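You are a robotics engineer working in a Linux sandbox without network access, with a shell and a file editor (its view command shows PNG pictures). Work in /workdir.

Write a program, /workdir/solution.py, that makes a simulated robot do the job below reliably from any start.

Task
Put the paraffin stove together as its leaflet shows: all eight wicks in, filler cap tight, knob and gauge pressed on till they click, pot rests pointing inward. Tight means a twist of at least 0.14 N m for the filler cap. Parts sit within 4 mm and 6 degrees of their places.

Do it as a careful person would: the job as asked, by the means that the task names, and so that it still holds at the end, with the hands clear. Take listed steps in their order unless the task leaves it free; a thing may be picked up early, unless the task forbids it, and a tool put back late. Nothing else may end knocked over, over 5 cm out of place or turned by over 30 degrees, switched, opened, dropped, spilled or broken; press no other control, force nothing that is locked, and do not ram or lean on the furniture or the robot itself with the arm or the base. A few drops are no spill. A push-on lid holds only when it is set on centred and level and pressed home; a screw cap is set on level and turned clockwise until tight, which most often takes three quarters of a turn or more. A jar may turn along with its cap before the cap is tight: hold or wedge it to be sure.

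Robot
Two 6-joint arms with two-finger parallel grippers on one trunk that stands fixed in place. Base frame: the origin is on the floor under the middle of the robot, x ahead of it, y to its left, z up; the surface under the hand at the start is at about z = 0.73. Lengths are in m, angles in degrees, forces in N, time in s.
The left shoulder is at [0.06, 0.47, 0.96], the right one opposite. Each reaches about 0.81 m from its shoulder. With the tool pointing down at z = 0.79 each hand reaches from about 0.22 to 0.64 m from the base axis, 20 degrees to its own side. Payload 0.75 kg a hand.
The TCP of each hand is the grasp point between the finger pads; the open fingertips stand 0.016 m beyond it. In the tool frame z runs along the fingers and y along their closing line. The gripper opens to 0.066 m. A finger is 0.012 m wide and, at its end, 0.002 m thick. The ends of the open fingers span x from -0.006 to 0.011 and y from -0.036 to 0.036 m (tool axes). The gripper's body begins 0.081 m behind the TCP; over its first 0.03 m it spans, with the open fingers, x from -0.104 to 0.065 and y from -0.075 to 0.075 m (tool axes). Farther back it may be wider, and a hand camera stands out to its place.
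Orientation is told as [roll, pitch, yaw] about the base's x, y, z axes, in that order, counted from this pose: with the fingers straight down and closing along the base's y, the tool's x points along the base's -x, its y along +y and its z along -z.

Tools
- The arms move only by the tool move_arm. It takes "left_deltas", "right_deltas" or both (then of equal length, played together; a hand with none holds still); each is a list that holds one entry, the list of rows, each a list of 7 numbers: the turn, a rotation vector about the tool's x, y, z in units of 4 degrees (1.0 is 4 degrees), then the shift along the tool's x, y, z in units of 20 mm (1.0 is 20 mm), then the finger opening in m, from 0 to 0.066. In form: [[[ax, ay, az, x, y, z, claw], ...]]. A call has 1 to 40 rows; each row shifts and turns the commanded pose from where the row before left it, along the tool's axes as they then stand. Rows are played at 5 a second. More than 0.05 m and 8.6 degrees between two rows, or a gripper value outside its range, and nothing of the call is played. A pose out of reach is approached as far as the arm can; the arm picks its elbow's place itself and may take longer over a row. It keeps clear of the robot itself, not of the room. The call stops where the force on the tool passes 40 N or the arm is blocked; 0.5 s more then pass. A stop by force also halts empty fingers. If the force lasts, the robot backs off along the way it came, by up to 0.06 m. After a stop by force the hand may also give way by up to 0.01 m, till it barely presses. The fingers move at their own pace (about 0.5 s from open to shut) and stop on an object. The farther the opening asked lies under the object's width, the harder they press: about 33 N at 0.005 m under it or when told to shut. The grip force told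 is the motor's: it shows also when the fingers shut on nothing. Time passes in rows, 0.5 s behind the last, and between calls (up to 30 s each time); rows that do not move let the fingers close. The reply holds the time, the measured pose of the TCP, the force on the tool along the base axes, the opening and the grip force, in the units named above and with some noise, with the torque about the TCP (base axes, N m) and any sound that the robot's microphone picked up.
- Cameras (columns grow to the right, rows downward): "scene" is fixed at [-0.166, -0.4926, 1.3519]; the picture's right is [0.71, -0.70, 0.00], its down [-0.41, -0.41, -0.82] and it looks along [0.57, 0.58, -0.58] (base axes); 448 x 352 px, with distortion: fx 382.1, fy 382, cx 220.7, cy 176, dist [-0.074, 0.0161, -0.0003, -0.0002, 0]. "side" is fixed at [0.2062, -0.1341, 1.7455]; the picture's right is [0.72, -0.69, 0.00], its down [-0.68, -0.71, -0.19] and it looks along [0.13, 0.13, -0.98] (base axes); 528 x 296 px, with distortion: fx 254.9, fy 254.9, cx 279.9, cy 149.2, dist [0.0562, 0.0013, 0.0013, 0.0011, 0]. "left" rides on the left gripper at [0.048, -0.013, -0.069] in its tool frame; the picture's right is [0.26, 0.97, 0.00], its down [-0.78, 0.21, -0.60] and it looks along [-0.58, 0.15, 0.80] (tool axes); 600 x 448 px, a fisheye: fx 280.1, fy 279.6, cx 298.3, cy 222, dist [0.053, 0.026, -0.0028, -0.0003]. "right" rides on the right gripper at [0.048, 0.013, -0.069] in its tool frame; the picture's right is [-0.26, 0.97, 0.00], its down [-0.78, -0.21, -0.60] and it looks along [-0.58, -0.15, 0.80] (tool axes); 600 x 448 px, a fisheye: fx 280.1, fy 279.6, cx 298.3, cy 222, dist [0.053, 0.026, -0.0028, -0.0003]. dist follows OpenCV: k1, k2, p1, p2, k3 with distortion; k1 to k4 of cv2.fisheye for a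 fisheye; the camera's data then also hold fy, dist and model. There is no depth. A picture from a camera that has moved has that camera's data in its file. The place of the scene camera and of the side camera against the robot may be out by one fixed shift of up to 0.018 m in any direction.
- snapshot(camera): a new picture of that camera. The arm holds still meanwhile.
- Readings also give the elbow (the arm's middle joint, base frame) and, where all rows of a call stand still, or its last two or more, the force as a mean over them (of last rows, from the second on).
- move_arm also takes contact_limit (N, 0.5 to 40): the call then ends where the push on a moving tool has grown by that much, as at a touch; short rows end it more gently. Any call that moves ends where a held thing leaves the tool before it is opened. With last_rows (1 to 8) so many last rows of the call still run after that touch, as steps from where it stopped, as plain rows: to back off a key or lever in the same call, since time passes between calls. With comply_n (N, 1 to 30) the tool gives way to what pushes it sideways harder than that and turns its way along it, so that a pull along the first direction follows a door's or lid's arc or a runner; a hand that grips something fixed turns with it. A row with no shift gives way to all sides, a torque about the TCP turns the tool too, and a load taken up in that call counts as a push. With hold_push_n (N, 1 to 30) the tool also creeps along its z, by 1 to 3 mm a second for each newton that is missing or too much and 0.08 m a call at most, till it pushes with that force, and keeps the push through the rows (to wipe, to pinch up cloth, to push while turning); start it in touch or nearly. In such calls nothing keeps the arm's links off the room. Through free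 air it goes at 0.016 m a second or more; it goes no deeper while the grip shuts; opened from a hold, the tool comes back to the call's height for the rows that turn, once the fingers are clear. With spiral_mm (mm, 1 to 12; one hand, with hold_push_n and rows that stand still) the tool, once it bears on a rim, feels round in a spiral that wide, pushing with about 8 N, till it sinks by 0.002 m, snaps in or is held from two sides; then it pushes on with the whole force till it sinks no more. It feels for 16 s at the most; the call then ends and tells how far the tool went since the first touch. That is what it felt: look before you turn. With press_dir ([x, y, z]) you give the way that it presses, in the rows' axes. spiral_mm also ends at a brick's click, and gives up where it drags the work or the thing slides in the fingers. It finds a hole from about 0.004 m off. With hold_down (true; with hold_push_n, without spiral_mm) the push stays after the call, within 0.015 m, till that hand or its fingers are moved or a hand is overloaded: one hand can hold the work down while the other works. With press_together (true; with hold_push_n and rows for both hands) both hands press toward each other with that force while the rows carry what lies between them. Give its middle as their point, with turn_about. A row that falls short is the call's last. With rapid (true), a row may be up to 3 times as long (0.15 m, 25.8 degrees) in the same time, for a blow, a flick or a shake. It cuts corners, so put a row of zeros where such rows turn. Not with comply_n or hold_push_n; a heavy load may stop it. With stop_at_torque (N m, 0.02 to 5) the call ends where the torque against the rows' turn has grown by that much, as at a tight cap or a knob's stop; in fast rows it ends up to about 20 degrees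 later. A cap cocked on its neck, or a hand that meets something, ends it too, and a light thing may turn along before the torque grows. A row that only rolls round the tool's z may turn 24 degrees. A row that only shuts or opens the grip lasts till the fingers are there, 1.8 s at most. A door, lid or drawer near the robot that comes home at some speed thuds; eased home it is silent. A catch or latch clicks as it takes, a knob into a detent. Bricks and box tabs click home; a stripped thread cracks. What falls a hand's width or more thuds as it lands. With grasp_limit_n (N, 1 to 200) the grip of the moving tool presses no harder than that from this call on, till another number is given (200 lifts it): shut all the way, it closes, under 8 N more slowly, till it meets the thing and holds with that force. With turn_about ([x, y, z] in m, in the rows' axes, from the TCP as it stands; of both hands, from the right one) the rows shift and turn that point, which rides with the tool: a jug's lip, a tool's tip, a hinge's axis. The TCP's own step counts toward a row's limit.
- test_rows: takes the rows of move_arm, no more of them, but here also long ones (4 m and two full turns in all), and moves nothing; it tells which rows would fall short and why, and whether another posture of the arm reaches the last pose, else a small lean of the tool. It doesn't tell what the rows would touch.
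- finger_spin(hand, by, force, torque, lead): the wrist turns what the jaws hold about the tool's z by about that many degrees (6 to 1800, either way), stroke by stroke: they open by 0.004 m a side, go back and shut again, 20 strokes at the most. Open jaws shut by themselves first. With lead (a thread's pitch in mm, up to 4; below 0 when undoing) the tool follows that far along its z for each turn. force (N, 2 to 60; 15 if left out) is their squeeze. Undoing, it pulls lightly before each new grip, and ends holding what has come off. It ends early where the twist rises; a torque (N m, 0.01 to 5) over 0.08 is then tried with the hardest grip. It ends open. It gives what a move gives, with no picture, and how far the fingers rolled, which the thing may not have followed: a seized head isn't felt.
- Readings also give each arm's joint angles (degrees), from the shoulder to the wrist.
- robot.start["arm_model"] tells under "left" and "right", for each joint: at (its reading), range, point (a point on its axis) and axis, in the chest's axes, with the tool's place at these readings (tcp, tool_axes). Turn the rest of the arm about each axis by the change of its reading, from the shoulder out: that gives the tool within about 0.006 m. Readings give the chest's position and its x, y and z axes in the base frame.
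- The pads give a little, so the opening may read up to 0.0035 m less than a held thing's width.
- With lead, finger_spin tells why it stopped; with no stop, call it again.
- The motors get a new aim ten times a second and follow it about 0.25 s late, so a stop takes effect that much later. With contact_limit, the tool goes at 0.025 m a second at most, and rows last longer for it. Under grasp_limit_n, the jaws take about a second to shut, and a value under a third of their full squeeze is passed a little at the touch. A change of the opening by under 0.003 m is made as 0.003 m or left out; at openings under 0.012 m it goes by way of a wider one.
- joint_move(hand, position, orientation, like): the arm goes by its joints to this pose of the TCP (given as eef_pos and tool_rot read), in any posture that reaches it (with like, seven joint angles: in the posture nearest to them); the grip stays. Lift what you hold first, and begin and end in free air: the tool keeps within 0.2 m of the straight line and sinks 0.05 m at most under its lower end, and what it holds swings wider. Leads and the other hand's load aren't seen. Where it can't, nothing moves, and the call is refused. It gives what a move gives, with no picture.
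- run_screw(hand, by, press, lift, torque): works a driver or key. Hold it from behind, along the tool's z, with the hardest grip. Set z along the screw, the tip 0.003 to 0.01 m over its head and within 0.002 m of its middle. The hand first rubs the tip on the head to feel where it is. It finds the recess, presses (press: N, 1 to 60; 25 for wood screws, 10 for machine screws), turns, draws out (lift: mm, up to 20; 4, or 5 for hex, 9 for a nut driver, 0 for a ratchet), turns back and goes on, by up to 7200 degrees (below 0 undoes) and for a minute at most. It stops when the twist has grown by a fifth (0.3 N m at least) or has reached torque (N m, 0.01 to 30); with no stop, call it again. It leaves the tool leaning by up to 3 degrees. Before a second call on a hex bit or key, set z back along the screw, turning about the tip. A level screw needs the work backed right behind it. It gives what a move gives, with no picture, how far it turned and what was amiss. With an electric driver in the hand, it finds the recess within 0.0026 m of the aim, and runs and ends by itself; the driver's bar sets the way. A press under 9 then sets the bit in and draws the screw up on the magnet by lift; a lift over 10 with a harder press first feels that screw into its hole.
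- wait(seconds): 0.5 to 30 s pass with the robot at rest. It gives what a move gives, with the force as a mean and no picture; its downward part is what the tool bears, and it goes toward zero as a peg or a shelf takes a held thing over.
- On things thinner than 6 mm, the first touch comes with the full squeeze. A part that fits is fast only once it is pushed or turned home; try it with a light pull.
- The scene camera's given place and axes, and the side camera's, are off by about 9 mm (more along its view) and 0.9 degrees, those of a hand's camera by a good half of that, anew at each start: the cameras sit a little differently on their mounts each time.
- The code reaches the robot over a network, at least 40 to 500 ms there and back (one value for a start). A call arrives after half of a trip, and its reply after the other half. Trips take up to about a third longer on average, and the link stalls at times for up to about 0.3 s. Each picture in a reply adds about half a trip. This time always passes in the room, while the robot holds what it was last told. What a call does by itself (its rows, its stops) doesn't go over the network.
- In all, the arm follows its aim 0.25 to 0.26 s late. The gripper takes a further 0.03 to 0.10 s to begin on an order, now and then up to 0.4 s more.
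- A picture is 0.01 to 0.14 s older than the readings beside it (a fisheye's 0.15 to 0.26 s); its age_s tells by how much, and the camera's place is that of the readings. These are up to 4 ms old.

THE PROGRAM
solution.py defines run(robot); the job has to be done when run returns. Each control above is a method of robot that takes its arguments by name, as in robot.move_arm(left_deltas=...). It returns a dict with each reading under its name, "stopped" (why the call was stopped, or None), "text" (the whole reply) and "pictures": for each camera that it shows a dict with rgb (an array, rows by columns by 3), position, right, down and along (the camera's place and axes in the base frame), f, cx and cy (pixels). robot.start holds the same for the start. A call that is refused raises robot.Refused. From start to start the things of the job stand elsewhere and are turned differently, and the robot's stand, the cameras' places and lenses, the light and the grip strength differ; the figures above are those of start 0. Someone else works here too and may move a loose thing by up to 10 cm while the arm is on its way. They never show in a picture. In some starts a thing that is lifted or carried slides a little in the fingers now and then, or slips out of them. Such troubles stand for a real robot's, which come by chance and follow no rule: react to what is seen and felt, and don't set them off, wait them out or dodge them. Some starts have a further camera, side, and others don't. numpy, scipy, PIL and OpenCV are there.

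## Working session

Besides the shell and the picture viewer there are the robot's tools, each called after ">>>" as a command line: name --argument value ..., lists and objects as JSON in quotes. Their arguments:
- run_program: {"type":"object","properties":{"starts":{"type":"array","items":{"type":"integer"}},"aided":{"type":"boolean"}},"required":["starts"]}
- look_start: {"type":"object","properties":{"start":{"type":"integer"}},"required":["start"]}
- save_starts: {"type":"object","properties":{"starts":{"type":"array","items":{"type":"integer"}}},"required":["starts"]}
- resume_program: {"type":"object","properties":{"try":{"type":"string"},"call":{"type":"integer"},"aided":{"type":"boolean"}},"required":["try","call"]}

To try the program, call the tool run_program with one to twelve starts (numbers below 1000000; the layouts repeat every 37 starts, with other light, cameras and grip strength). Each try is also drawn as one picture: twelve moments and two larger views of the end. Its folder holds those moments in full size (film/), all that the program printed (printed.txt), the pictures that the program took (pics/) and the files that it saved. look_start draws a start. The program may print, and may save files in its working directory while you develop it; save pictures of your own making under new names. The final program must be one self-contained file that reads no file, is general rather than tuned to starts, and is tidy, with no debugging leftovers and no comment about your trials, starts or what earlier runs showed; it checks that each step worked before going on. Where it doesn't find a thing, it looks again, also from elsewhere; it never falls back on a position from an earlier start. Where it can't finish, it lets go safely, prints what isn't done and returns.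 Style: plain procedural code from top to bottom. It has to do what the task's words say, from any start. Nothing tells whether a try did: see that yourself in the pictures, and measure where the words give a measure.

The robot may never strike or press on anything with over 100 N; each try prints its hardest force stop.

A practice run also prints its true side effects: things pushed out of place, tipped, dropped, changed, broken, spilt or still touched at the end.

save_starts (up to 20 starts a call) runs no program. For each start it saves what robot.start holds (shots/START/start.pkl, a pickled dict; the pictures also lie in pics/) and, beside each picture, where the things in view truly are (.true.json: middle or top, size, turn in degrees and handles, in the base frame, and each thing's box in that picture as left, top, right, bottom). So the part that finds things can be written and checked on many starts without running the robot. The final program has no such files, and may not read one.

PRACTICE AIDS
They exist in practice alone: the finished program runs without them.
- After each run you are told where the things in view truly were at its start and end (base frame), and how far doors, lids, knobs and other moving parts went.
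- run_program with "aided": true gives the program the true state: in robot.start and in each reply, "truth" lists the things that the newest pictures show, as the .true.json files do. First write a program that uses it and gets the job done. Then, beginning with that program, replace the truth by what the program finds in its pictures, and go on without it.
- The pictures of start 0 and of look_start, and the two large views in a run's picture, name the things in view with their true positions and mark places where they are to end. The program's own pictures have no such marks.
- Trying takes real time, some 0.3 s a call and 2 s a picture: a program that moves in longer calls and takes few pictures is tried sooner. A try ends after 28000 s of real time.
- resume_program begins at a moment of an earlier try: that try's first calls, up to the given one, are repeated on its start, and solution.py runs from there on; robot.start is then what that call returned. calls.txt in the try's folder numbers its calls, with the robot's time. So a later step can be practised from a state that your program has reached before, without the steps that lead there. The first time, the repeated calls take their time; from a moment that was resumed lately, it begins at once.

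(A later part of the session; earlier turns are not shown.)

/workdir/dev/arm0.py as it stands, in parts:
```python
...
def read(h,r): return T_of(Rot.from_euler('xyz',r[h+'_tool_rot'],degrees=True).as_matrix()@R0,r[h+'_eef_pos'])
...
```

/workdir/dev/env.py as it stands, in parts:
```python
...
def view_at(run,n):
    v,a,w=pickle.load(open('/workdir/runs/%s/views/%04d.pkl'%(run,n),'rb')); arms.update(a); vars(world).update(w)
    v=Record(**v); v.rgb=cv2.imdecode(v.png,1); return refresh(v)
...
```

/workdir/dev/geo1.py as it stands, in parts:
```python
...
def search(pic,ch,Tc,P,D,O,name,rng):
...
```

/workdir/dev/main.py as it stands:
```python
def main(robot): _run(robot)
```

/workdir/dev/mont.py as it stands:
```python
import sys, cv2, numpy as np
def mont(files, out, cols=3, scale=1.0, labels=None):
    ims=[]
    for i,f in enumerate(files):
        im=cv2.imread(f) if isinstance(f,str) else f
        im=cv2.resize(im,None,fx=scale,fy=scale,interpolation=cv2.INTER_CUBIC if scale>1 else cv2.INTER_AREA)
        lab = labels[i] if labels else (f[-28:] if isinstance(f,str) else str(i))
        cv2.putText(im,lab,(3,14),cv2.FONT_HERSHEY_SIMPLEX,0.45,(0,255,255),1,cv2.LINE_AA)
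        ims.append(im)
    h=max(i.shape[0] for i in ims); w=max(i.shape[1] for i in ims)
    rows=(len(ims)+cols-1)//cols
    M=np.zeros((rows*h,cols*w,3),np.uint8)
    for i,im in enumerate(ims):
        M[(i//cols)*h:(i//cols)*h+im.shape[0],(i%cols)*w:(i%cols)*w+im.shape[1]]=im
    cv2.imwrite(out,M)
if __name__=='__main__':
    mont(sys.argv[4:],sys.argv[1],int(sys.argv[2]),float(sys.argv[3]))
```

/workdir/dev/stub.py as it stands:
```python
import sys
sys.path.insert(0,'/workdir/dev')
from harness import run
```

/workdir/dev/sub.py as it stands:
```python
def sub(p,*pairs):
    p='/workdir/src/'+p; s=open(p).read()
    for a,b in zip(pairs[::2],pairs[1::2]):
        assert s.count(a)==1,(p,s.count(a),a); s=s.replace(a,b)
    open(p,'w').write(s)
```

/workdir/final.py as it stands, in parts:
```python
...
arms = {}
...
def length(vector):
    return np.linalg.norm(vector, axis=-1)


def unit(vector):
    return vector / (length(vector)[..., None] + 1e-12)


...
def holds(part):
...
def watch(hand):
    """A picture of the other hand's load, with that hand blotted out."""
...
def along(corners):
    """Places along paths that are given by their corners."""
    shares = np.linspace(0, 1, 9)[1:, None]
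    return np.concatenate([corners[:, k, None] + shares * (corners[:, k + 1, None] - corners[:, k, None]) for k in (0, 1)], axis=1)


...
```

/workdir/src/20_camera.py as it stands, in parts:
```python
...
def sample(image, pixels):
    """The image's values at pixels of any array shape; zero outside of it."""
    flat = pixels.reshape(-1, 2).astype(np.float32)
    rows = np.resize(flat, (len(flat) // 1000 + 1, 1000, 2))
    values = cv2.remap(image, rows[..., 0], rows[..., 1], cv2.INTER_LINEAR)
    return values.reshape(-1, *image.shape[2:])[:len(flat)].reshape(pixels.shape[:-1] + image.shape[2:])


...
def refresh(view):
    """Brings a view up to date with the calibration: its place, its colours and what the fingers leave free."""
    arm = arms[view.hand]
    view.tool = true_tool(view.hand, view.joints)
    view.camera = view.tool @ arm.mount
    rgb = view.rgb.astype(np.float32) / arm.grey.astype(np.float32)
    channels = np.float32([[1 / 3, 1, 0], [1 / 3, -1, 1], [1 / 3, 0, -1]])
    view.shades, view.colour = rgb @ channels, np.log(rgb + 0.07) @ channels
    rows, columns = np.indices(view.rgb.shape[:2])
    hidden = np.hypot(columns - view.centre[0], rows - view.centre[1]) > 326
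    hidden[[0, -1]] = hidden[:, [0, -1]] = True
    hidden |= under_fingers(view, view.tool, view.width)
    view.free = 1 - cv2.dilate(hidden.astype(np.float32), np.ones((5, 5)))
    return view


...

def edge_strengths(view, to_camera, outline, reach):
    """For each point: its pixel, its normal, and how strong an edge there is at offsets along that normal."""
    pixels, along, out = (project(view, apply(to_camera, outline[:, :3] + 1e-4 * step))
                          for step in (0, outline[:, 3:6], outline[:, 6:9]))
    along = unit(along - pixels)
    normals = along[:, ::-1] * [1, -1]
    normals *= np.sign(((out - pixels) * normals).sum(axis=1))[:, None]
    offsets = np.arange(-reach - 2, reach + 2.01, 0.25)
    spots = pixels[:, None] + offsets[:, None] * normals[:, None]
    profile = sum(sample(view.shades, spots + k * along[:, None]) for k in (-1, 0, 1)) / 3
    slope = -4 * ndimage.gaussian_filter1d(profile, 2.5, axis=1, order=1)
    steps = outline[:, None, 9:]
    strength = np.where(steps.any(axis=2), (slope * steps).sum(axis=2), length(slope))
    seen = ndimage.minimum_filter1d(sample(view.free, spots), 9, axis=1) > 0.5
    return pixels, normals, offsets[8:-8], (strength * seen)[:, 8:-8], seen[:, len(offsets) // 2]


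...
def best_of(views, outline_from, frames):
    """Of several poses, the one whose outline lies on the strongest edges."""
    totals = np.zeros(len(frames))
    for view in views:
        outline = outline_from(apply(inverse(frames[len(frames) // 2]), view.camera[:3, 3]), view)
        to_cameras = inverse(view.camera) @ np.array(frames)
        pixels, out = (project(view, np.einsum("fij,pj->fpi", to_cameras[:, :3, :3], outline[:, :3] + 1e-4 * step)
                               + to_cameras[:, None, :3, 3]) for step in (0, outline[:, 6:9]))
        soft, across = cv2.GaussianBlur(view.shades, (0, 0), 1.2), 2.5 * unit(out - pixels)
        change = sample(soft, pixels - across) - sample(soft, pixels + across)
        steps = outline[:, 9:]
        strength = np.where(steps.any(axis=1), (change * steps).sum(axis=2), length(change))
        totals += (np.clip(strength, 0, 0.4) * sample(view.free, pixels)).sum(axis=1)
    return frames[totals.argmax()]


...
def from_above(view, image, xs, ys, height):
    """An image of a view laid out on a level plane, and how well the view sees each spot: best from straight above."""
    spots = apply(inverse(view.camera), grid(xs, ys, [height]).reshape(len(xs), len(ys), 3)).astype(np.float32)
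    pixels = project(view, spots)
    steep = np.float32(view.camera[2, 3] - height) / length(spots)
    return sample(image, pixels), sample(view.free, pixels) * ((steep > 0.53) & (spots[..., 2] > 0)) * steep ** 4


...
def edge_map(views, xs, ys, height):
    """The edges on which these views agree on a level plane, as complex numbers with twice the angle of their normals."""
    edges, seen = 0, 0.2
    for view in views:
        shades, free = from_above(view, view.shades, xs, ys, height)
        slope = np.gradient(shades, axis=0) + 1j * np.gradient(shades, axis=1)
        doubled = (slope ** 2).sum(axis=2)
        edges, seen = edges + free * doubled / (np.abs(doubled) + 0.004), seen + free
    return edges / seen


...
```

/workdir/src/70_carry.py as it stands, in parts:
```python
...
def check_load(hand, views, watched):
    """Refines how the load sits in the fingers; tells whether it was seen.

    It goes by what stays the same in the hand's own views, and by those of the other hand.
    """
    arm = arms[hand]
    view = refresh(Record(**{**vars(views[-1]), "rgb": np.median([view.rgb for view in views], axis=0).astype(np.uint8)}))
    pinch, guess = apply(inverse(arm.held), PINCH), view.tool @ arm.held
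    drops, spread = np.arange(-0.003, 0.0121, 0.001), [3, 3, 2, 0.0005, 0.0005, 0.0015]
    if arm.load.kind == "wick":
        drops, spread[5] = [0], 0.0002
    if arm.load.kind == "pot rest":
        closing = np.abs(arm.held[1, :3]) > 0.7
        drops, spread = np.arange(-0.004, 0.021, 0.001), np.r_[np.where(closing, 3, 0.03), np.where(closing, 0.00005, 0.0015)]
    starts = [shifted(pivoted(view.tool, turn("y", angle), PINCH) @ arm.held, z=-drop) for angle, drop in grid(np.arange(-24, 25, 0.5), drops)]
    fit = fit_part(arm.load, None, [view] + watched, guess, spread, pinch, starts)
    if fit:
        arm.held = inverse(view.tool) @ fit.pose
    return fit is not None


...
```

View /workdir/v/m.jpg

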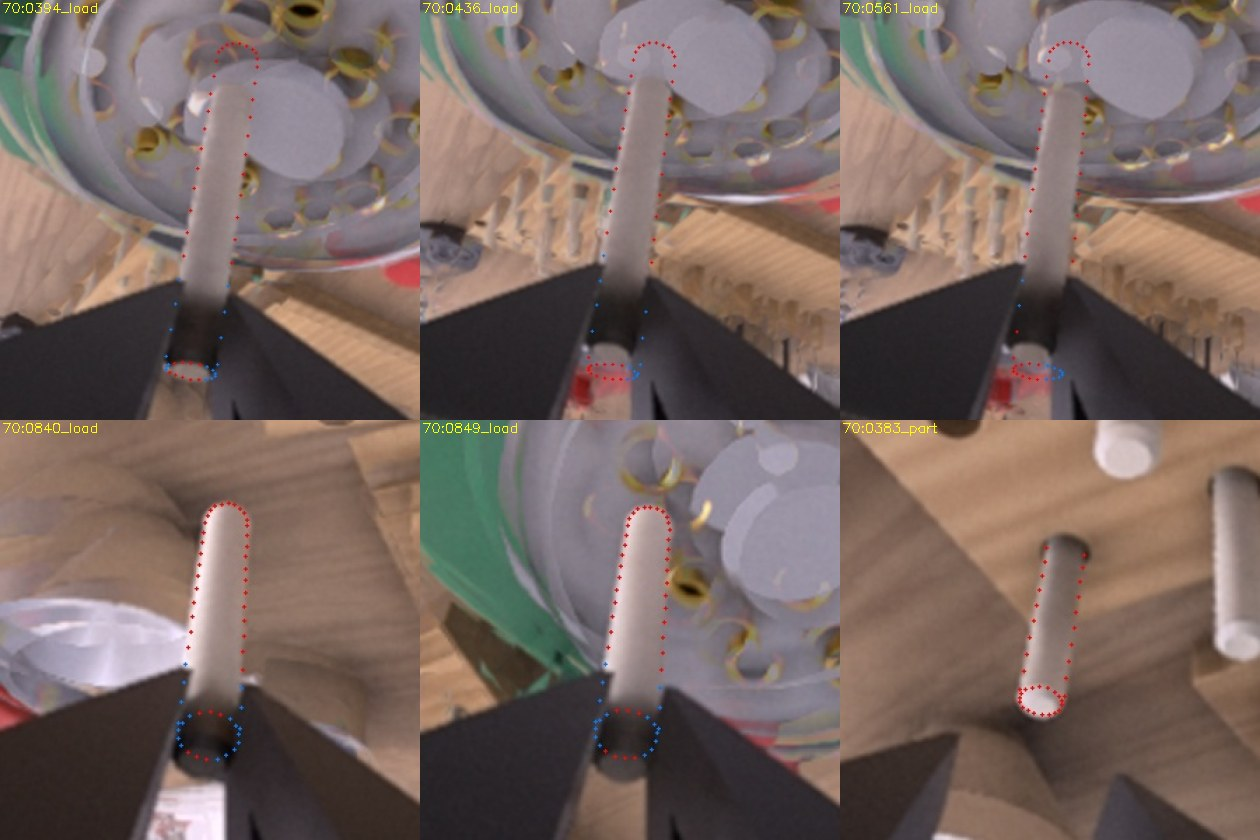

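```bash
cd /workdir && cat dev/env.py; cat dev/sub.py; ls runs | sed 's/_start.*//' | uniq -c | tail -12; du -sh runs; df -h /workdir | tail -1
```

```text
import glob,pickle,sys,time
sys.path.insert(0,'/workdir/dev')
def LOG(*a): pass
def SHOW(*a,**k): pass
def SOUND(r): return ""
for _f in sorted(glob.glob('/workdir/src/*.py')): exec(compile(open(_f).read(),_f,'exec'))
from mont import mont
np.set_printoptions(precision=2,suppress=True,linewidth=200)
def load(s):
    set_up_arms(Record(start=pickle.load(open(f'/workdir/shots/{s}/start.pkl','rb'))))
    tr,L=pickle.load(open(sorted(glob.glob(f'/workdir/runs/*_start{s}/survey.pkl'))[-1],'rb'))
    return tr,[refresh(v) for v in L]
def draw(view,frame,outline_from,scale=2,crop=None,col=(0,0,255),im=None):
    if im is None: im=cv2.resize(np.ascontiguousarray(view.rgb[...,::-1]),None,fx=scale,fy=scale,interpolation=cv2.INTER_CUBIC)
    U=pixels_of(view,apply(frame,outline_from(apply(inverse(frame),view.camera[:3,3]),view)[:,:3])); F=sample(view.free,U)>0.5
    for u,f in zip(U,F): cv2.circle(im,tuple(((u+0.5)*scale-0.5).round().astype(int).tolist()),1,col if f else (120,120,120),-1)
    if crop:
        c=((U.min(0)+U.max(0))/2*scale).astype(int); x0=np.clip(c[0]-crop//2,0,im.shape[1]-crop); y0=np.clip(c[1]-crop//2,0,im.shape[0]-crop); im=im[y0:y0+crop,x0:x0+crop].copy()
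    return im
def state(run,n=None):
    f=open('/workdir/runs/%s/states.pkl'%run,'rb')
    while True:
        try: k,a,w=pickle.load(f)
        except EOFError: break
        if k==n: break
    arms.update(a); vars(world).update(w); return k
def view_at(run,n):
    v,a,w=pickle.load(open('/workdir/runs/%s/views/%04d.pkl'%(run,n),'rb')); arms.update(a); vars(world).update(w)
    v=Record(**v); v.rgb=cv2.imdecode(v.png,1); return refresh(v)
def TRUTH(*a): return ''
def CHECKPOINT(*a): pass
def survey_views(run):
    """calibrated survey views of a run, and the truth seen in them"""
    if 'survey' in run:
        a,w=pickle.load(open('/tmp/world%s.pkl'%run[6:],'rb')); arms.update(a); world.tank=w['tank']; world.old=w
        return [refresh(v) for v in pickle.load(open('/workdir/runs/012_start%s/survey.pkl'%run[6:],'rb'))[1] if v.tag!='fing']
    fs=sorted(glob.glob('/workdir/runs/%s/views/*.pkl'%run)); V=[]
    for f in fs:
        v,a,w=pickle.load(open(f,'rb'))
        if w['parts']: break
        v=Record(**v); v.rgb=cv2.imdecode(v.png,1)
        if v.tool[2,2]<-0.7 or v.tool[2,3]<1.05: V.append(v)
    n,a,w=pickle.load(open(glob.glob('/workdir/runs/%s/ck/*surveyed*'%run)[0],'rb')); arms.update(a); world.tank=w['tank']; world.old=w
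    return [refresh(v) for v in V]
def sub(p,*pairs):
    p='/workdir/src/'+p; s=open(p).read()
    for a,b in zip(pairs[::2],pairs[1::2]):
        assert s.count(a)==1,(p,s.count(a),a); s=s.replace(a,b)
    open(p,'w').write(s)
      1 039
      1 040
     12 041
     12 042
     12 043
     12 044
     12 045
      1 046
      1 047
     12 048
      1 049
     12 050
23G	runs
/dev/vda        252G   25G   58G  30% /
```

```bash
cd /workdir && cp -r src src_050 && python3 - <<'E'
import sys; sys.path.insert(0,'dev')
from sub import sub
sub('20_camera.py',
'    view.shades, view.colour = rgb @ channels, np.log(rgb + 0.07) @ channels\n',
'    view.shades, view.colour = [rgb @ channels], np.log(rgb + 0.07) @ channels\n',
'''def edge_strengths(view, to_camera, outline, reach):
''','''def contrast(changes, steps):
    """How strong an edge these changes of colour make, in the median over the pictures that a view holds."""
    return np.median(np.where(steps.any(axis=-1), (changes * steps).sum(axis=-1), length(changes)), axis=0)


def edge_strengths(view, to_camera, outline, reach):
''',
'''    profile = sum(sample(view.shades, spots + k * along[:, None]) for k in (-1, 0, 1)) / 3
    slope = -4 * ndimage.gaussian_filter1d(profile, 2.5, axis=1, order=1)
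    steps = outline[:, None, 9:]
    strength = np.where(steps.any(axis=2), (slope * steps).sum(axis=2), length(slope))
''','''    profiles = [sum(sample(shades, spots + k * along[:, None]) for k in (-1, 0, 1)) / 3 for shades in view.shades]
    strength = contrast(-4 * ndimage.gaussian_filter1d(profiles, 2.5, axis=2, order=1), outline[:, None, 9:])
''',
'''        soft, across = cv2.GaussianBlur(view.shades, (0, 0), 1.2), 2.5 * unit(out - pixels)
        change = sample(soft, pixels - across) - sample(soft, pixels + across)
        steps = outline[:, 9:]
        strength = np.where(steps.any(axis=1), (change * steps).sum(axis=2), length(change))
        totals += (np.clip(strength, 0, 0.4) * sample(view.free, pixels)).sum(axis=1)
''','''        softened, across = [cv2.GaussianBlur(shades, (0, 0), 1.2) for shades in view.shades], 2.5 * unit(out - pixels)
        changes = np.array([sample(soft, pixels - across) - sample(soft, pixels + across) for soft in softened])
        totals += (np.clip(contrast(changes, outline[:, 9:]), 0, 0.4) * sample(view.free, pixels)).sum(axis=1)
''',
'from_above(view, view.shades, xs, ys, height)','from_above(view, view.shades[0], xs, ys, height)')
sub('70_carry.py',
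'''    view = refresh(Record(**{**vars(views[-1]), "rgb": np.median([view.rgb for view in views], axis=0).astype(np.uint8)}))
''','''    view = Record(**{**vars(views[-1]), "shades": [view.shades[0] for view in views]})
''')
E
cat > dev/t18.py <<'E'
# old (median picture) against new (median contrast) fits of held wicks
import sys; exec(open('/workdir/dev/env.py').read())
import re,os
out=[]
for run in sorted(glob.glob('/workdir/runs/'+sys.argv[1])):
    name=os.path.basename(run); L=open(run+'/log.txt').read().splitlines()
    for i,l in enumerate(L):
        m=re.match(r'\s*(\d+)\s+load wick',l)
        if not m: continue
        n=int(m[1]); ns=[k for k in (n-4,n-2,n) if os.path.exists(run+'/views/%04d.pkl'%k)]
        if len(ns)<3: continue
        nxt=[x for x in L[i+1:] if 'lowered in' in x][:1]
        mm=re.search(r'\[\s*(\S+)\s+(\S+)\s+([-\d.]+)',nxt[0]) if nxt else None; went=bool(mm) and float(mm[3])<25
        V=[view_at(name,k) for k in ns]; hand=V[-1].hand; arm=arms[hand]; h0=arm.held.copy(); R=[]
        med=refresh(Record(**{**vars(V[-1]),'rgb':np.median([v.rgb for v in V],axis=0).astype(np.uint8)}))
        for views in ([med],V):
            arm.held=h0.copy(); fits=[]
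            def LOG(*a): fits.append(a[0])
            ok=check_load(hand,views,[]); R.append((ok,arm.held[:3,3]*1000,fits[-1].split()[-1]))
        d=R[1][1]-R[0][1]; out.append((name,n,went,d))
        print(name,n,'in' if went else 'MISS',R[0][2],R[1][2],'old-guess',R[0][1]-h0[:3,3]*1000,'new-old',d,'<<<<' if length(d)>0.7 else '',flush=True)
E
(python3 dev/t18.py '050_*' > /tmp/t18a.txt &  python3 dev/t18.py '048_*' > /tmp/t18b.txt; wait); wc -l /tmp/t18?.txt; grep -h 'MISS\|<<<' /tmp/t18?.txt
```

```text
  102 /tmp/t18a.txt
   97 /tmp/t18b.txt
  199 total
050_start70 394 MISS 0.85/34 0.82/31 old-guess [ 7.   -1.87 -4.23] new-old [-8.33  1.65  5.12] <<<<
050_start70 436 MISS 0.57/24 0.63/26 old-guess [-0.21 -0.02  0.13] new-old [ 5.78 -0.6  -4.7 ] <<<<
050_start70 561 MISS 0.61/25 0.67/28 old-guess [ 0.12 -1.03  0.04] new-old [ 4.47 -0.64 -3.76] <<<<
050_start72 364 MISS 0.97/29 1.00/30 old-guess [-1.55  0.24  0.58] new-old [ 0.06 -0.02 -0.02] 
050_start72 606 MISS 0.67/20 0.82/27 old-guess [-6.51  1.52  0.16] new-old [ 6.62 -0.8  -0.11] <<<<
050_start78 551 in 0.57/21 0.67/24 old-guess [0.81 0.53 0.06] new-old [-0.7  -0.23  0.01] <<<<
050_start78 590 in 0.76/28 0.95/35 old-guess [ 2.39  0.26 -0.05] new-old [-1.5  -0.27  0.03] <<<<
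050_start79 468 MISS 0.81/35 0.80/33 old-guess [ 4.2   0.15 -2.34] new-old [-0.   -0.04 -0.03] 
050_start80 315 MISS 0.92/36 0.95/37 old-guess [-1.25 -0.37  0.56] new-old [-0.02  0.07  0.01] 
050_start80 351 MISS 0.88/35 0.90/36 old-guess [-2.16  0.61  1.6 ] new-old [ 0.04  0.01 -0.04] 
050_start80 420 MISS 0.90/35 0.87/34 old-guess [-1.39  0.78  0.89] new-old [ 0.06 -0.03 -0.04] 
048_start59 446 MISS 0.92/36 0.85/33 old-guess [ 1.49 -0.48 -0.82] new-old [-0.07 -0.08  0.08] 
048_start65 494 MISS 0.94/32 0.94/32 old-guess [0.45 0.19 0.06] new-old [-0.06 -0.04 -0.01] 
048_start65 786 MISS 0.94/32 0.91/31 old-guess [0.64 0.03 0.03] new-old [ 0.07  0.09 -0.07] 
048_start67 444 MISS 0.61/25 0.73/30 old-guess [ 7.16 -2.7  -3.97] new-old [-8.76  2.64  4.77] <<<<
048_start67 496 in 0.68/28 0.59/26 old-guess [-10.19   2.11   7.99] new-old [12.5  -2.08 -9.91] <<<<
```

```bash
cd /workdir && cat > dev/t19.py <<'E'
# old against new fits of held pot rests
import sys; exec(open('/workdir/dev/env.py').read())
import re,os
for run in sorted(glob.glob('/workdir/runs/'+sys.argv[1])):
    name=os.path.basename(run); L=open(run+'/log.txt').read().splitlines()
    for i,l in enumerate(L):
        m=re.match(r'\s*(\d+)\s+load pot rest',l)
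        if not m: continue
        n=int(m[1]); ns=[k for k in (n-5,n-3,n-1,n) if os.path.exists(run+'/views/%04d.pkl'%k)]
        if len(ns)<4: continue
        nxt=[x for x in L[i+1:] if 'lowered in' in x][:1]
        mm=re.search(r'\[\s*(\S+)\s+(\S+)\s+([-\d.]+)',nxt[0]) if nxt else None; went=bool(mm) and float(mm[3])<15
        V=[view_at(name,k) for k in ns]; W=V.pop(); hand=V[-1].hand; arm=arms[hand]; h0=arm.held.copy(); R=[]
        if W.hand==hand: continue
        def snap(h): return W
        W=watch(W.hand)
        med=refresh(Record(**{**vars(V[-1]),'rgb':np.median([v.rgb for v in V],axis=0).astype(np.uint8)}))
        for views in ([med],V):
            arm.held=h0.copy(); fits=[]
            def LOG(*a): fits.append(a[0])
            ok=check_load(hand,views,[W]); R.append((ok,arm.held[:3,3]*1000,fits[-1].split()[-1]))
        d=R[1][1]-R[0][1]
        print(name,n,'in' if went else 'MISS',R[0][2],R[1][2],'old-guess',R[0][1]-h0[:3,3]*1000,'new-old',d,'<<<<' if length(d)>0.7 else '',flush=True)
E
(python3 dev/t19.py '050_*' > /tmp/t19a.txt; python3 dev/t18.py '045_*' > /tmp/t18c.txt) & (python3 dev/t19.py '048_*' > /tmp/t19b.txt; python3 dev/t18.py '044_*' > /tmp/t18d.txt); wait; wc -l /tmp/t19?.txt /tmp/t18[cd].txt; grep -h 'MISS\|<<<' /tmp/t19?.txt /tmp/t18[cd].txt
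```

```text
   65 /tmp/t19a.txt
   58 /tmp/t19b.txt
  104 /tmp/t18c.txt
   56 /tmp/t18d.txt
  283 total
050_start70 1448 MISS 0.69/124 0.68/122 old-guess [-0.73 -0.01 -0.18] new-old [ 0.   -0.01  0.03] 
050_start72 882 MISS 0.64/135 0.69/144 old-guess [ 1.85  0.21 -0.27] new-old [-0.17  0.07  0.  ] 
050_start73 755 MISS 0.75/162 0.80/171 old-guess [-1.89 -0.2  -0.13] new-old [ 0.08 -0.04 -0.01] 
050_start75 988 MISS 0.81/91 0.77/87 old-guess [-1.45 -0.04 -0.59] new-old [ 0.66 -0.02  0.14] 
050_start77 730 in 0.68/168 0.67/160 old-guess [ 2.41  0.02 -0.72] new-old [1.28 0.04 5.55] <<<<
050_start77 790 MISS 0.70/150 0.72/153 old-guess [ 0.61  0.17 -0.93] new-old [-0.13  0.03 -0.03] 
050_start77 879 MISS 0.65/138 0.66/141 old-guess [2.6  0.08 3.2 ] new-old [-0.07  0.   -0.05] 
048_start56 1043 MISS 0.79/111 0.80/112 old-guess [-1.77 -0.06  0.3 ] new-old [ 0.   -0.02  0.01] 
048_start60 1238 in 0.68/139 0.69/141 old-guess [0.22 0.13 0.61] new-old [0.65 0.02 0.91] <<<<
048_start63 968 in 0.65/155 0.62/151 old-guess [-0.03 -0.26 -1.92] new-old [-0.25  0.07  2.13] <<<<
048_start67 936 MISS 0.69/147 0.71/151 old-guess [ 1.93 -0.1   1.63] new-old [-0.   -0.02  0.04] 
048_start67 1102 in 0.63/109 0.62/106 old-guess [-1.95 -0.06 -0.2 ] new-old [ 0.77 -0.04 -0.27] <<<<
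045_start47 354 MISS 0.97/33 1.00/35 old-guess [-0.75 -0.07  0.31] new-old [-0.05  0.02  0.03] 
045_start47 861 in 0.56/22 0.61/22 old-guess [17.82 -1.53 -2.22] new-old [-13.41  -0.15   1.6 ] <<<<
045_start47 1086 in 0.56/22 0.72/28 old-guess [ 3.23  0.07 -1.98] new-old [ 1.88  0.47 -1.47] <<<<
045_start48 328 MISS 0.80/32 0.82/33 old-guess [-1.66 -0.01  1.22] new-old [ 0.06 -0.03 -0.04] 
045_start49 290 MISS 0.90/37 0.90/37 old-guess [-1.65 -0.13  0.96] new-old [-0.02  0.03  0.03] 
045_start52 438 MISS 0.81/29 0.83/30 old-guess [-2.22 -0.05  1.8 ] new-old [ 0.06  0.07 -0.04] 
045_start53 353 MISS 0.94/33 0.94/34 old-guess [-2.39  0.1   1.38] new-old [-0.01 -0.03  0.02] 
044_start41 498 in 0.72/26 0.94/33 old-guess [ 0.61  0.26 -0.02] new-old [-0.83 -0.26 -0.01] <<<<
044_start41 587 in 0.84/31 0.94/32 old-guess [ 0.15  0.1  -0.02] new-old [-0.94 -0.24 -0.01] <<<<
044_start43 307 MISS 0.85/33 0.90/35 old-guess [-1.65 -0.04  0.75] new-old [-0.01  0.01  0.  ] 
```

```bash
cd /workdir && cp dev/main_mix.py dev/main.py && cp dev/stub.py solution.py
```

```text
(no output)
```

>>> run_program --starts '[1004,1005,1006,1007,1008,1009,1010,1011]' --aided true

```text
start 1004: the program ran to its end; ended at 177 s after 73 calls; force stops 0; side effects: none; picture: runs/051_start1004/film.png
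truly, at the start (base frame, m): stove tank middle [0.557, 0.057, 0.78], turned 93.0 degrees; stove wick middle [0.347, -0.064, 0.767], turned -14.0 degrees; stove wick middle [0.382, -0.073, 0.767], turned -14.0 degrees; stove wick middle [0.338, -0.099, 0.767], turned -14.0 degrees; stove wick middle [0.373, -0.108, 0.767], turned -14.0 degrees; stove wick middle [0.329, -0.134, 0.767], turned -14.0 degrees; stove wick middle [0.364, -0.143, 0.767], turned -14.0 degrees; stove wick middle [0.321, -0.169, 0.767], turned -14.0 degrees; stove wick middle [0.356, -0.178, 0.767], turned -14.0 degrees; inner sleeve middle [0.383, 0.016, 0.767], turned -31.0 degrees; outer sleeve middle [0.372, 0.243, 0.764], turned 104.0 degrees; heat shield middle [0.604, 0.305, 0.774], turned 75.0 degrees; flame spreader middle [0.268, 0.252, 0.743], turned -82.0 degrees; pot rest middle [0.468, -0.13, 0.819], turned -113.0 degrees; pot rest middle [0.507, -0.147, 0.819], turned -113.0 degrees; pot rest middle [0.545, -0.163, 0.819], turned -113.0 degrees
truly, at the end (base frame, m): stove tank middle [0.557, 0.057, 0.78], turned 93.0 degrees; stove wick middle [0.347, -0.064, 0.767], turned -14.0 degrees; stove wick middle [0.382, -0.073, 0.767], turned -14.0 degrees; stove wick middle [0.338, -0.099, 0.767], turned -14.0 degrees; stove wick middle [0.373, -0.108, 0.767], turned -14.0 degrees; stove wick middle [0.329, -0.134, 0.767], turned -14.0 degrees; stove wick middle [0.364, -0.143, 0.767], turned -14.0 degrees; stove wick middle [0.321, -0.169, 0.767], turned -14.0 degrees; stove wick middle [0.356, -0.178, 0.767], turned -14.0 degrees; inner sleeve middle [0.383, 0.016, 0.767], turned -31.0 degrees; outer sleeve middle [0.378, 0.309, 0.764], turned 119.0 degrees; heat shield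 middle [0.604, 0.305, 0.774], turned 75.0 degrees; flame spreader middle [0.268, 0.252, 0.743], turned -82.0 degrees; pot rest middle [0.468, -0.13, 0.819], turned -113.0 degrees; pot rest middle [0.507, -0.147, 0.819], turned -113.0 degrees; pot rest middle [0.545, -0.163, 0.819], turned -113.0 degrees
EXC AttributeError("'NoneType' object has no attribute 'kind'")
calls 73 clock 177.1 cpu 25

start 1005: the program ran to its end; ended at 1966 s after 973 calls; force stops 0; side effects: none; picture: runs/051_start1005/film.png
truly, at the start (base frame, m): stove tank middle [0.505, 0.135, 0.78], turned -90.0 degrees; stove wick middle [0.355, -0.033, 0.767], turned -1.0 degrees; stove wick middle [0.391, -0.034, 0.767], turned -1.0 degrees; stove wick middle [0.354, -0.069, 0.767], turned -1.0 degrees; stove wick middle [0.39, -0.07, 0.767], turned -1.0 degrees; stove wick middle [0.353, -0.105, 0.767], turned -1.0 degrees; stove wick middle [0.389, -0.106, 0.767], turned -1.0 degrees; stove wick middle [0.352, -0.141, 0.767], turned -1.0 degrees; stove wick middle [0.388, -0.142, 0.767], turned -1.0 degrees; inner sleeve middle [0.287, 0.352, 0.767], turned 173.0 degrees; outer sleeve middle [0.388, 0.308, 0.764], turned 2.0 degrees; heat shield middle [0.573, 0.333, 0.774], turned -108.0 degrees; flame spreader middle [0.325, 0.154, 0.743], turned 104.0 degrees; pot rest middle [0.45, -0.056, 0.819], turned -86.0 degrees; pot rest middle [0.491, -0.053, 0.819], turned -86.0 degrees; pot rest middle [0.533, -0.05, 0.819], turned -86.0 degrees
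truly, at the end (base frame, m): stove tank middle [0.364, 0.115, 0.78], turned -82.0 degrees; stove wick middle [0.352, -0.033, 0.767], turned -4.0 degrees; stove wick middle [0.388, -0.036, 0.767], turned -4.0 degrees; stove wick middle [0.349, -0.069, 0.767], turned -4.0 degrees; stove wick middle [0.385, -0.072, 0.767], turned -4.0 degrees; stove wick middle [0.346, -0.107, 0.767], turned 5.0 degrees; stove wick middle [0.38, -0.109, 0.767], turned 11.0 degrees; stove wick middle [0.344, -0.141, 0.767], turned -4.0 degrees; stove wick middle [0.38, -0.144, 0.767], turned -4.0 degrees; inner sleeve middle [0.364, 0.115, 0.859], turned 56.0 degrees; outer sleeve middle [0.364, 0.116, 0.856], turned -27.0 degrees; heat shield middle [0.364, 0.116, 0.866], turned -139.0 degrees; flame spreader middle [0.362, 0.43, 0.743], turned 134.0 degrees; pot rest middle [0.372, 0.055, 0.86], turned -81.0 degrees; pot rest middle [0.355, 0.174, 0.859], turned 98.0 degrees; pot rest middle [0.424, 0.123, 0.859], turned 8.0 degrees
Not fitted: cap, gauge, knob, flame spreader, wick, wick, wick, wick, wick, wick, wick, wick.
calls 973 clock 1965.9 cpu 249

start 1006: the program ran to its end; ended at 4702 s after 1906 calls; force stops 0; side effects: none; picture: runs/051_start1006/film.png
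truly, at the start (base frame, m): stove tank middle [0.533, 0.001, 0.78], turned -93.0 degrees; stove wick middle [0.313, -0.135, 0.767], turned 17.0 degrees; stove wick middle [0.347, -0.124, 0.767], turned 17.0 degrees; stove wick middle [0.323, -0.169, 0.767], turned 17.0 degrees; stove wick middle [0.358, -0.159, 0.767], turned 17.0 degrees; stove wick middle [0.334, -0.204, 0.767], turned 17.0 degrees; stove wick middle [0.368, -0.193, 0.767], turned 17.0 degrees; stove wick middle [0.345, -0.238, 0.767], turned 17.0 degrees; stove wick middle [0.379, -0.228, 0.767], turned 17.0 degrees; inner sleeve middle [0.422, 0.161, 0.767], turned 3.0 degrees; outer sleeve middle [0.421, 0.258, 0.764], turned -15.0 degrees; heat shield middle [0.572, 0.196, 0.774], turned -78.0 degrees; flame spreader middle [0.292, 0.203, 0.743], turned -3.0 degrees; pot rest middle [0.504, -0.207, 0.819], turned -90.0 degrees; pot rest middle [0.546, -0.207, 0.819], turned -90.0 degrees; pot rest middle [0.588, -0.207, 0.819], turned -90.0 degrees
truly, at the end (base frame, m): stove tank middle [0.394, 0.029, 0.78], turned -92.0 degrees; stove wick middle [0.313, -0.135, 0.767], turned 17.0 degrees; stove wick middle [0.347, -0.124, 0.767], turned 17.0 degrees; stove wick middle [0.323, -0.169, 0.767], turned 17.0 degrees; stove wick middle [0.358, -0.159, 0.767], turned 17.0 degrees; stove wick middle [0.334, -0.204, 0.767], turned 17.0 degrees; stove wick middle [0.368, -0.193, 0.767], turned 17.0 degrees; stove wick middle [0.345, -0.238, 0.767], turned 17.0 degrees; stove wick middle [0.379, -0.228, 0.767], turned 17.0 degrees; inner sleeve middle [0.393, 0.029, 0.859], turned 51.0 degrees; outer sleeve middle [0.394, 0.029, 0.856], turned -84.0 degrees; heat shield middle [0.394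, 0.03, 0.866], turned -64.0 degrees; flame spreader middle [0.29, 0.194, 0.743], turned -14.0 degrees; pot rest middle [0.396, 0.089, 0.86], turned 88.0 degrees; pot rest middle [0.454, 0.027, 0.859], turned -2.0 degrees; pot rest middle [0.334, 0.03, 0.859], turned 178.0 degrees
Gave up: no hand gets at the fallen pot rest.
Not fitted: cap, gauge, knob, flame spreader, wick, wick, wick, wick, wick, wick, wick, wick, pot rest.
calls 1906 clock 4701.8 cpu 1093

start 1007: the program ran to its end; ended at 2970 s after 1283 calls; force stops 0; side effects: none; picture: runs/051_start1007/film.png
truly, at the start (base frame, m): stove tank middle [0.531, 0.029, 0.78], turned -100.0 degrees; stove wick middle [0.313, -0.094, 0.767], turned 5.0 degrees; stove wick middle [0.348, -0.091, 0.767], turned 5.0 degrees; stove wick middle [0.316, -0.13, 0.767], turned 5.0 degrees; stove wick middle [0.352, -0.127, 0.767], turned 5.0 degrees; stove wick middle [0.319, -0.166, 0.767], turned 5.0 degrees; stove wick middle [0.355, -0.163, 0.767], turned 5.0 degrees; stove wick middle [0.322, -0.202, 0.767], turned 5.0 degrees; stove wick middle [0.358, -0.199, 0.767], turned 5.0 degrees; inner sleeve middle [0.298, 0.284, 0.767], turned -7.0 degrees; outer sleeve middle [0.456, 0.226, 0.764], turned 81.0 degrees; heat shield middle [0.6, 0.232, 0.774], turned 0.0 degrees; flame spreader middle [0.346, 0.206, 0.743], turned -1.0 degrees; pot rest middle [0.485, -0.226, 0.819], turned -73.0 degrees; pot rest middle [0.525, -0.214, 0.819], turned -73.0 degrees; pot rest middle [0.566, -0.202, 0.819], turned -73.0 degrees
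truly, at the end (base frame, m): stove tank middle [0.404, 0.056, 0.78], turned -95.0 degrees; stove wick middle [0.313, -0.094, 0.767], turned 5.0 degrees; stove wick middle [0.348, -0.091, 0.767], turned 5.0 degrees; stove wick middle [0.316, -0.13, 0.767], turned 5.0 degrees; stove wick middle [0.352, -0.127, 0.767], turned 5.0 degrees; stove wick middle [0.319, -0.166, 0.767], turned 5.0 degrees; stove wick middle [0.355, -0.163, 0.767], turned 5.0 degrees; stove wick middle [0.322, -0.202, 0.767], turned 5.0 degrees; stove wick middle [0.358, -0.199, 0.767], turned 5.0 degrees; inner sleeve middle [0.404, 0.056, 0.859], turned -92.0 degrees; outer sleeve middle [0.404, 0.056, 0.856], turned 47.0 degrees; heat shield middle [0.404, 0.057, 0.866], turned 19.0 degrees; flame spreader middle [0.346, 0.206, 0.743], turned -1.0 degrees; pot rest middle [0.501, -0.118, 0.735], turned -62.0 degrees; pot rest middle [0.41, 0.116, 0.86], turned 85.0 degrees; pot rest middle [0.368, 0.018, 0.853], turned -150.0 degrees
Gave up: the pot rest is not where it was.
Not fitted: cap, gauge, knob, flame spreader, wick, wick, wick, wick, wick, wick, wick, wick, pot rest, pot rest.
calls 1283 clock 2969.9 cpu 666

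start 1008: the program ran to its end; ended at 3138 s after 1282 calls; force stops 0; side effects: gm hopper tipped; gm worm was pushed out of place; gm hopper was pushed out of place; gm hopper was dropped, not set down; picture: runs/051_start1008/film.png
truly, at the start (base frame, m): stove tank middle [0.585, -0.1, 0.78], turned -91.0 degrees; stove wick middle [0.402, -0.149, 0.767], turned 1.0 degrees; stove wick middle [0.438, -0.148, 0.767], turned 1.0 degrees; stove wick middle [0.403, -0.185, 0.767], turned 1.0 degrees; stove wick middle [0.439, -0.184, 0.767], turned 1.0 degrees; stove wick middle [0.403, -0.221, 0.767], turned 1.0 degrees; stove wick middle [0.439, -0.22, 0.767], turned 1.0 degrees; stove wick middle [0.404, -0.257, 0.767], turned 1.0 degrees; stove wick middle [0.44, -0.256, 0.767], turned 1.0 degrees; inner sleeve middle [0.37, 0.174, 0.767], turned -5.0 degrees; outer sleeve middle [0.481, 0.124, 0.764], turned 69.0 degrees; heat shield middle [0.633, 0.122, 0.774], turned 21.0 degrees; flame spreader middle [0.367, 0.021, 0.743], turned -103.0 degrees; pot rest middle [0.514, -0.279, 0.819], turned -98.0 degrees; pot rest middle [0.556, -0.284, 0.819], turned -98.0 degrees; pot rest middle [0.597, -0.29, 0.819], turned -98.0 degrees
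truly, at the end (base frame, m): stove tank middle [0.385, 0.025, 0.78], turned -103.0 degrees; stove wick middle [0.39, -0.155, 0.767], turned 1.0 degrees; stove wick middle [0.426, -0.151, 0.767], turned 6.0 degrees; stove wick middle [0.394, -0.191, 0.767], turned 0.0 degrees; stove wick middle [0.43, -0.187, 0.767], turned 5.0 degrees; stove wick middle [0.398, -0.226, 0.767], turned 4.0 degrees; stove wick middle [0.434, -0.223, 0.767], turned 5.0 degrees; stove wick middle [0.401, -0.262, 0.767], turned 7.0 degrees; stove wick middle [0.437, -0.259, 0.767], turned 6.0 degrees; inner sleeve middle [0.384, 0.026, 0.859], turned -65.0 degrees; outer sleeve middle [0.385, 0.025, 0.856], turned 62.0 degrees; heat shield middle [0.385, 0.026, 0.866], turned 43.0 degrees; flame spreader middle [0.333, 0.273, 0.743], turned -88.0 degrees; pot rest middle [0.372, -0.034, 0.86], turned -104.0 degrees; pot rest middle [0.399, 0.084, 0.859], turned 77.0 degrees; pot rest middle [0.444, 0.013, 0.86], turned -13.0 degrees
Not fitted: cap, gauge, knob, flame spreader, wick, wick, wick, wick, wick, wick, wick, wick.
calls 1282 clock 3137.9 cpu 472

start 1009: the program ran to its end; ended at 2330 s after 1003 calls; force stops 1, the hardest at 44 N; side effects: sp cloves tipped; sp cloves was pushed out of place; picture: runs/051_start1009/film.png
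truly, at the start (base frame, m): stove tank middle [0.584, 0.047, 0.78], turned -98.0 degrees; stove wick middle [0.408, -0.144, 0.767], turned -18.0 degrees; stove wick middle [0.442, -0.155, 0.767], turned -18.0 degrees; stove wick middle [0.397, -0.178, 0.767], turned -18.0 degrees; stove wick middle [0.431, -0.189, 0.767], turned -18.0 degrees; stove wick middle [0.385, -0.212, 0.767], turned -18.0 degrees; stove wick middle [0.42, -0.223, 0.767], turned -18.0 degrees; stove wick middle [0.374, -0.246, 0.767], turned -18.0 degrees; stove wick middle [0.409, -0.258, 0.767], turned -18.0 degrees; inner sleeve middle [0.331, 0.276, 0.767], turned 136.0 degrees; outer sleeve middle [0.446, 0.244, 0.764], turned -50.0 degrees; heat shield middle [0.635, 0.285, 0.774], turned -167.0 degrees; flame spreader middle [0.331, 0.182, 0.743], turned -7.0 degrees; pot rest middle [0.524, -0.211, 0.819], turned -85.0 degrees; pot rest middle [0.565, -0.207, 0.819], turned -85.0 degrees; pot rest middle [0.607, -0.204, 0.819], turned -85.0 degrees
truly, at the end (base frame, m): stove tank middle [0.4, 0.037, 0.78], turned -86.0 degrees; stove wick middle [0.406, -0.145, 0.767], turned -17.0 degrees; stove wick middle [0.438, -0.157, 0.767], turned -14.0 degrees; stove wick middle [0.395, -0.179, 0.767], turned -17.0 degrees; stove wick middle [0.429, -0.19, 0.767], turned -17.0 degrees; stove wick middle [0.384, -0.214, 0.767], turned -17.0 degrees; stove wick middle [0.418, -0.224, 0.767], turned -17.0 degrees; stove wick middle [0.373, -0.248, 0.767], turned -17.0 degrees; stove wick middle [0.407, -0.259, 0.767], turned -17.0 degrees; inner sleeve middle [0.4, 0.037, 0.859], turned -31.0 degrees; outer sleeve middle [0.402, 0.037, 0.856], turned -74.0 degrees; heat shield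 middle [0.4, 0.038, 0.866], turned 141.0 degrees; flame spreader middle [0.329, 0.175, 0.743], turned -8.0 degrees; pot rest middle [0.475, -0.105, 0.735], turned -100.0 degrees; pot rest middle [0.46, 0.041, 0.859], turned 4.0 degrees; pot rest middle [0.396, 0.097, 0.859], turned 94.0 degrees
Gave up: no hand gets at the fallen pot rest.
Not fitted: cap, gauge, knob, flame spreader, wick, wick, wick, wick, wick, wick, wick, wick, pot rest, pot rest.
calls 1003 clock 2329.8 cpu 661

start 1010: the program ran to its end; ended at 143 s after 71 calls; force stops 0; side effects: none; picture: runs/051_start1010/film.png
truly, at the start (base frame, m): stove tank middle [0.568, 0.052, 0.78], turned -91.0 degrees; stove wick middle [0.379, -0.057, 0.767], turned 3.0 degrees; stove wick middle [0.415, -0.055, 0.767], turned 3.0 degrees; stove wick middle [0.381, -0.093, 0.767], turned 3.0 degrees; stove wick middle [0.417, -0.091, 0.767], turned 3.0 degrees; stove wick middle [0.382, -0.129, 0.767], turned 3.0 degrees; stove wick middle [0.418, -0.127, 0.767], turned 3.0 degrees; stove wick middle [0.384, -0.165, 0.767], turned 3.0 degrees; stove wick middle [0.42, -0.163, 0.767], turned 3.0 degrees; inner sleeve middle [0.321, 0.31, 0.767], turned 40.0 degrees; outer sleeve middle [0.435, 0.24, 0.764], turned 3.0 degrees; heat shield middle [0.606, 0.274, 0.774], turned -20.0 degrees; flame spreader middle [0.32, 0.17, 0.743], turned 3.0 degrees; pot rest middle [0.479, -0.128, 0.819], turned -94.0 degrees; pot rest middle [0.521, -0.131, 0.819], turned -94.0 degrees; pot rest middle [0.563, -0.133, 0.819], turned -94.0 degrees
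truly, at the end (base frame, m): stove tank middle [0.568, 0.052, 0.78], turned -91.0 degrees; stove wick middle [0.379, -0.057, 0.767], turned 3.0 degrees; stove wick middle [0.415, -0.055, 0.767], turned 3.0 degrees; stove wick middle [0.381, -0.093, 0.767], turned 3.0 degrees; stove wick middle [0.417, -0.091, 0.767], turned 3.0 degrees; stove wick middle [0.382, -0.129, 0.767], turned 3.0 degrees; stove wick middle [0.418, -0.127, 0.767], turned 3.0 degrees; stove wick middle [0.384, -0.165, 0.767], turned 3.0 degrees; stove wick middle [0.42, -0.163, 0.767], turned 3.0 degrees; inner sleeve middle [0.321, 0.31, 0.767], turned 40.0 degrees; outer sleeve middle [0.441, 0.295, 0.764], turned 3.0 degrees; heat shield middle [0.606, 0.274, 0.774], turned -20.0 degrees; flame spreader middle [0.32, 0.17, 0.743], turned 3.0 degrees; pot rest middle [0.479, -0.128, 0.819], turned -94.0 degrees; pot rest middle [0.521, -0.131, 0.819], turned -94.0 degrees; pot rest middle [0.563, -0.133, 0.819], turned -94.0 degrees
EXC AttributeError("'NoneType' object has no attribute 'kind'")
calls 71 clock 143.2 cpu 24

start 1011: the program ran to its end; ended at 2236 s after 1061 calls; force stops 0; side effects: none; picture: runs/051_start1011/film.png
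truly, at the start (base frame, m): stove tank middle [0.511, 0.116, 0.78], turned 178.0 degrees; stove wick middle [0.368, -0.043, 0.767], turned -17.0 degrees; stove wick middle [0.402, -0.054, 0.767], turned -17.0 degrees; stove wick middle [0.357, -0.077, 0.767], turned -17.0 degrees; stove wick middle [0.392, -0.088, 0.767], turned -17.0 degrees; stove wick middle [0.347, -0.112, 0.767], turned -17.0 degrees; stove wick middle [0.381, -0.122, 0.767], turned -17.0 degrees; stove wick middle [0.336, -0.146, 0.767], turned -17.0 degrees; stove wick middle [0.37, -0.157, 0.767], turned -17.0 degrees; inner sleeve middle [0.29, 0.37, 0.767], turned -86.0 degrees; outer sleeve middle [0.419, 0.313, 0.764], turned 109.0 degrees; heat shield middle [0.584, 0.334, 0.774], turned 53.0 degrees; flame spreader middle [0.311, 0.196, 0.743], turned 11.0 degrees; pot rest middle [0.492, -0.071, 0.819], turned -99.0 degrees; pot rest middle [0.534, -0.078, 0.819], turned -99.0 degrees; pot rest middle [0.575, -0.085, 0.819], turned -99.0 degrees
truly, at the end (base frame, m): stove tank middle [0.355, 0.11, 0.78], turned -176.0 degrees; stove wick middle [0.368, -0.043, 0.767], turned -17.0 degrees; stove wick middle [0.402, -0.054, 0.767], turned -17.0 degrees; stove wick middle [0.357, -0.077, 0.767], turned -17.0 degrees; stove wick middle [0.392, -0.088, 0.767], turned -17.0 degrees; stove wick middle [0.347, -0.112, 0.767], turned -17.0 degrees; stove wick middle [0.381, -0.122, 0.767], turned -17.0 degrees; stove wick middle [0.336, -0.146, 0.767], turned -17.0 degrees; stove wick middle [0.37, -0.157, 0.767], turned -17.0 degrees; inner sleeve middle [0.355, 0.11, 0.859], turned 84.0 degrees; outer sleeve middle [0.355, 0.109, 0.856], turned 128.0 degrees; heat shield middle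 [0.355, 0.11, 0.866], turned 18.0 degrees; flame spreader middle [0.378, 0.429, 0.743], turned 56.0 degrees; pot rest middle [0.489, 0.049, 0.735], turned -48.0 degrees; pot rest middle [0.351, 0.17, 0.86], turned 94.0 degrees; pot rest middle [0.416, 0.114, 0.86], turned 4.0 degrees
Gave up: the pot rest is not where it was.
Not fitted: cap, gauge, knob, flame spreader, wick, wick, wick, wick, wick, wick, wick, wick, pot rest, pot rest.
calls 1061 clock 2236.3 cpu 414
```

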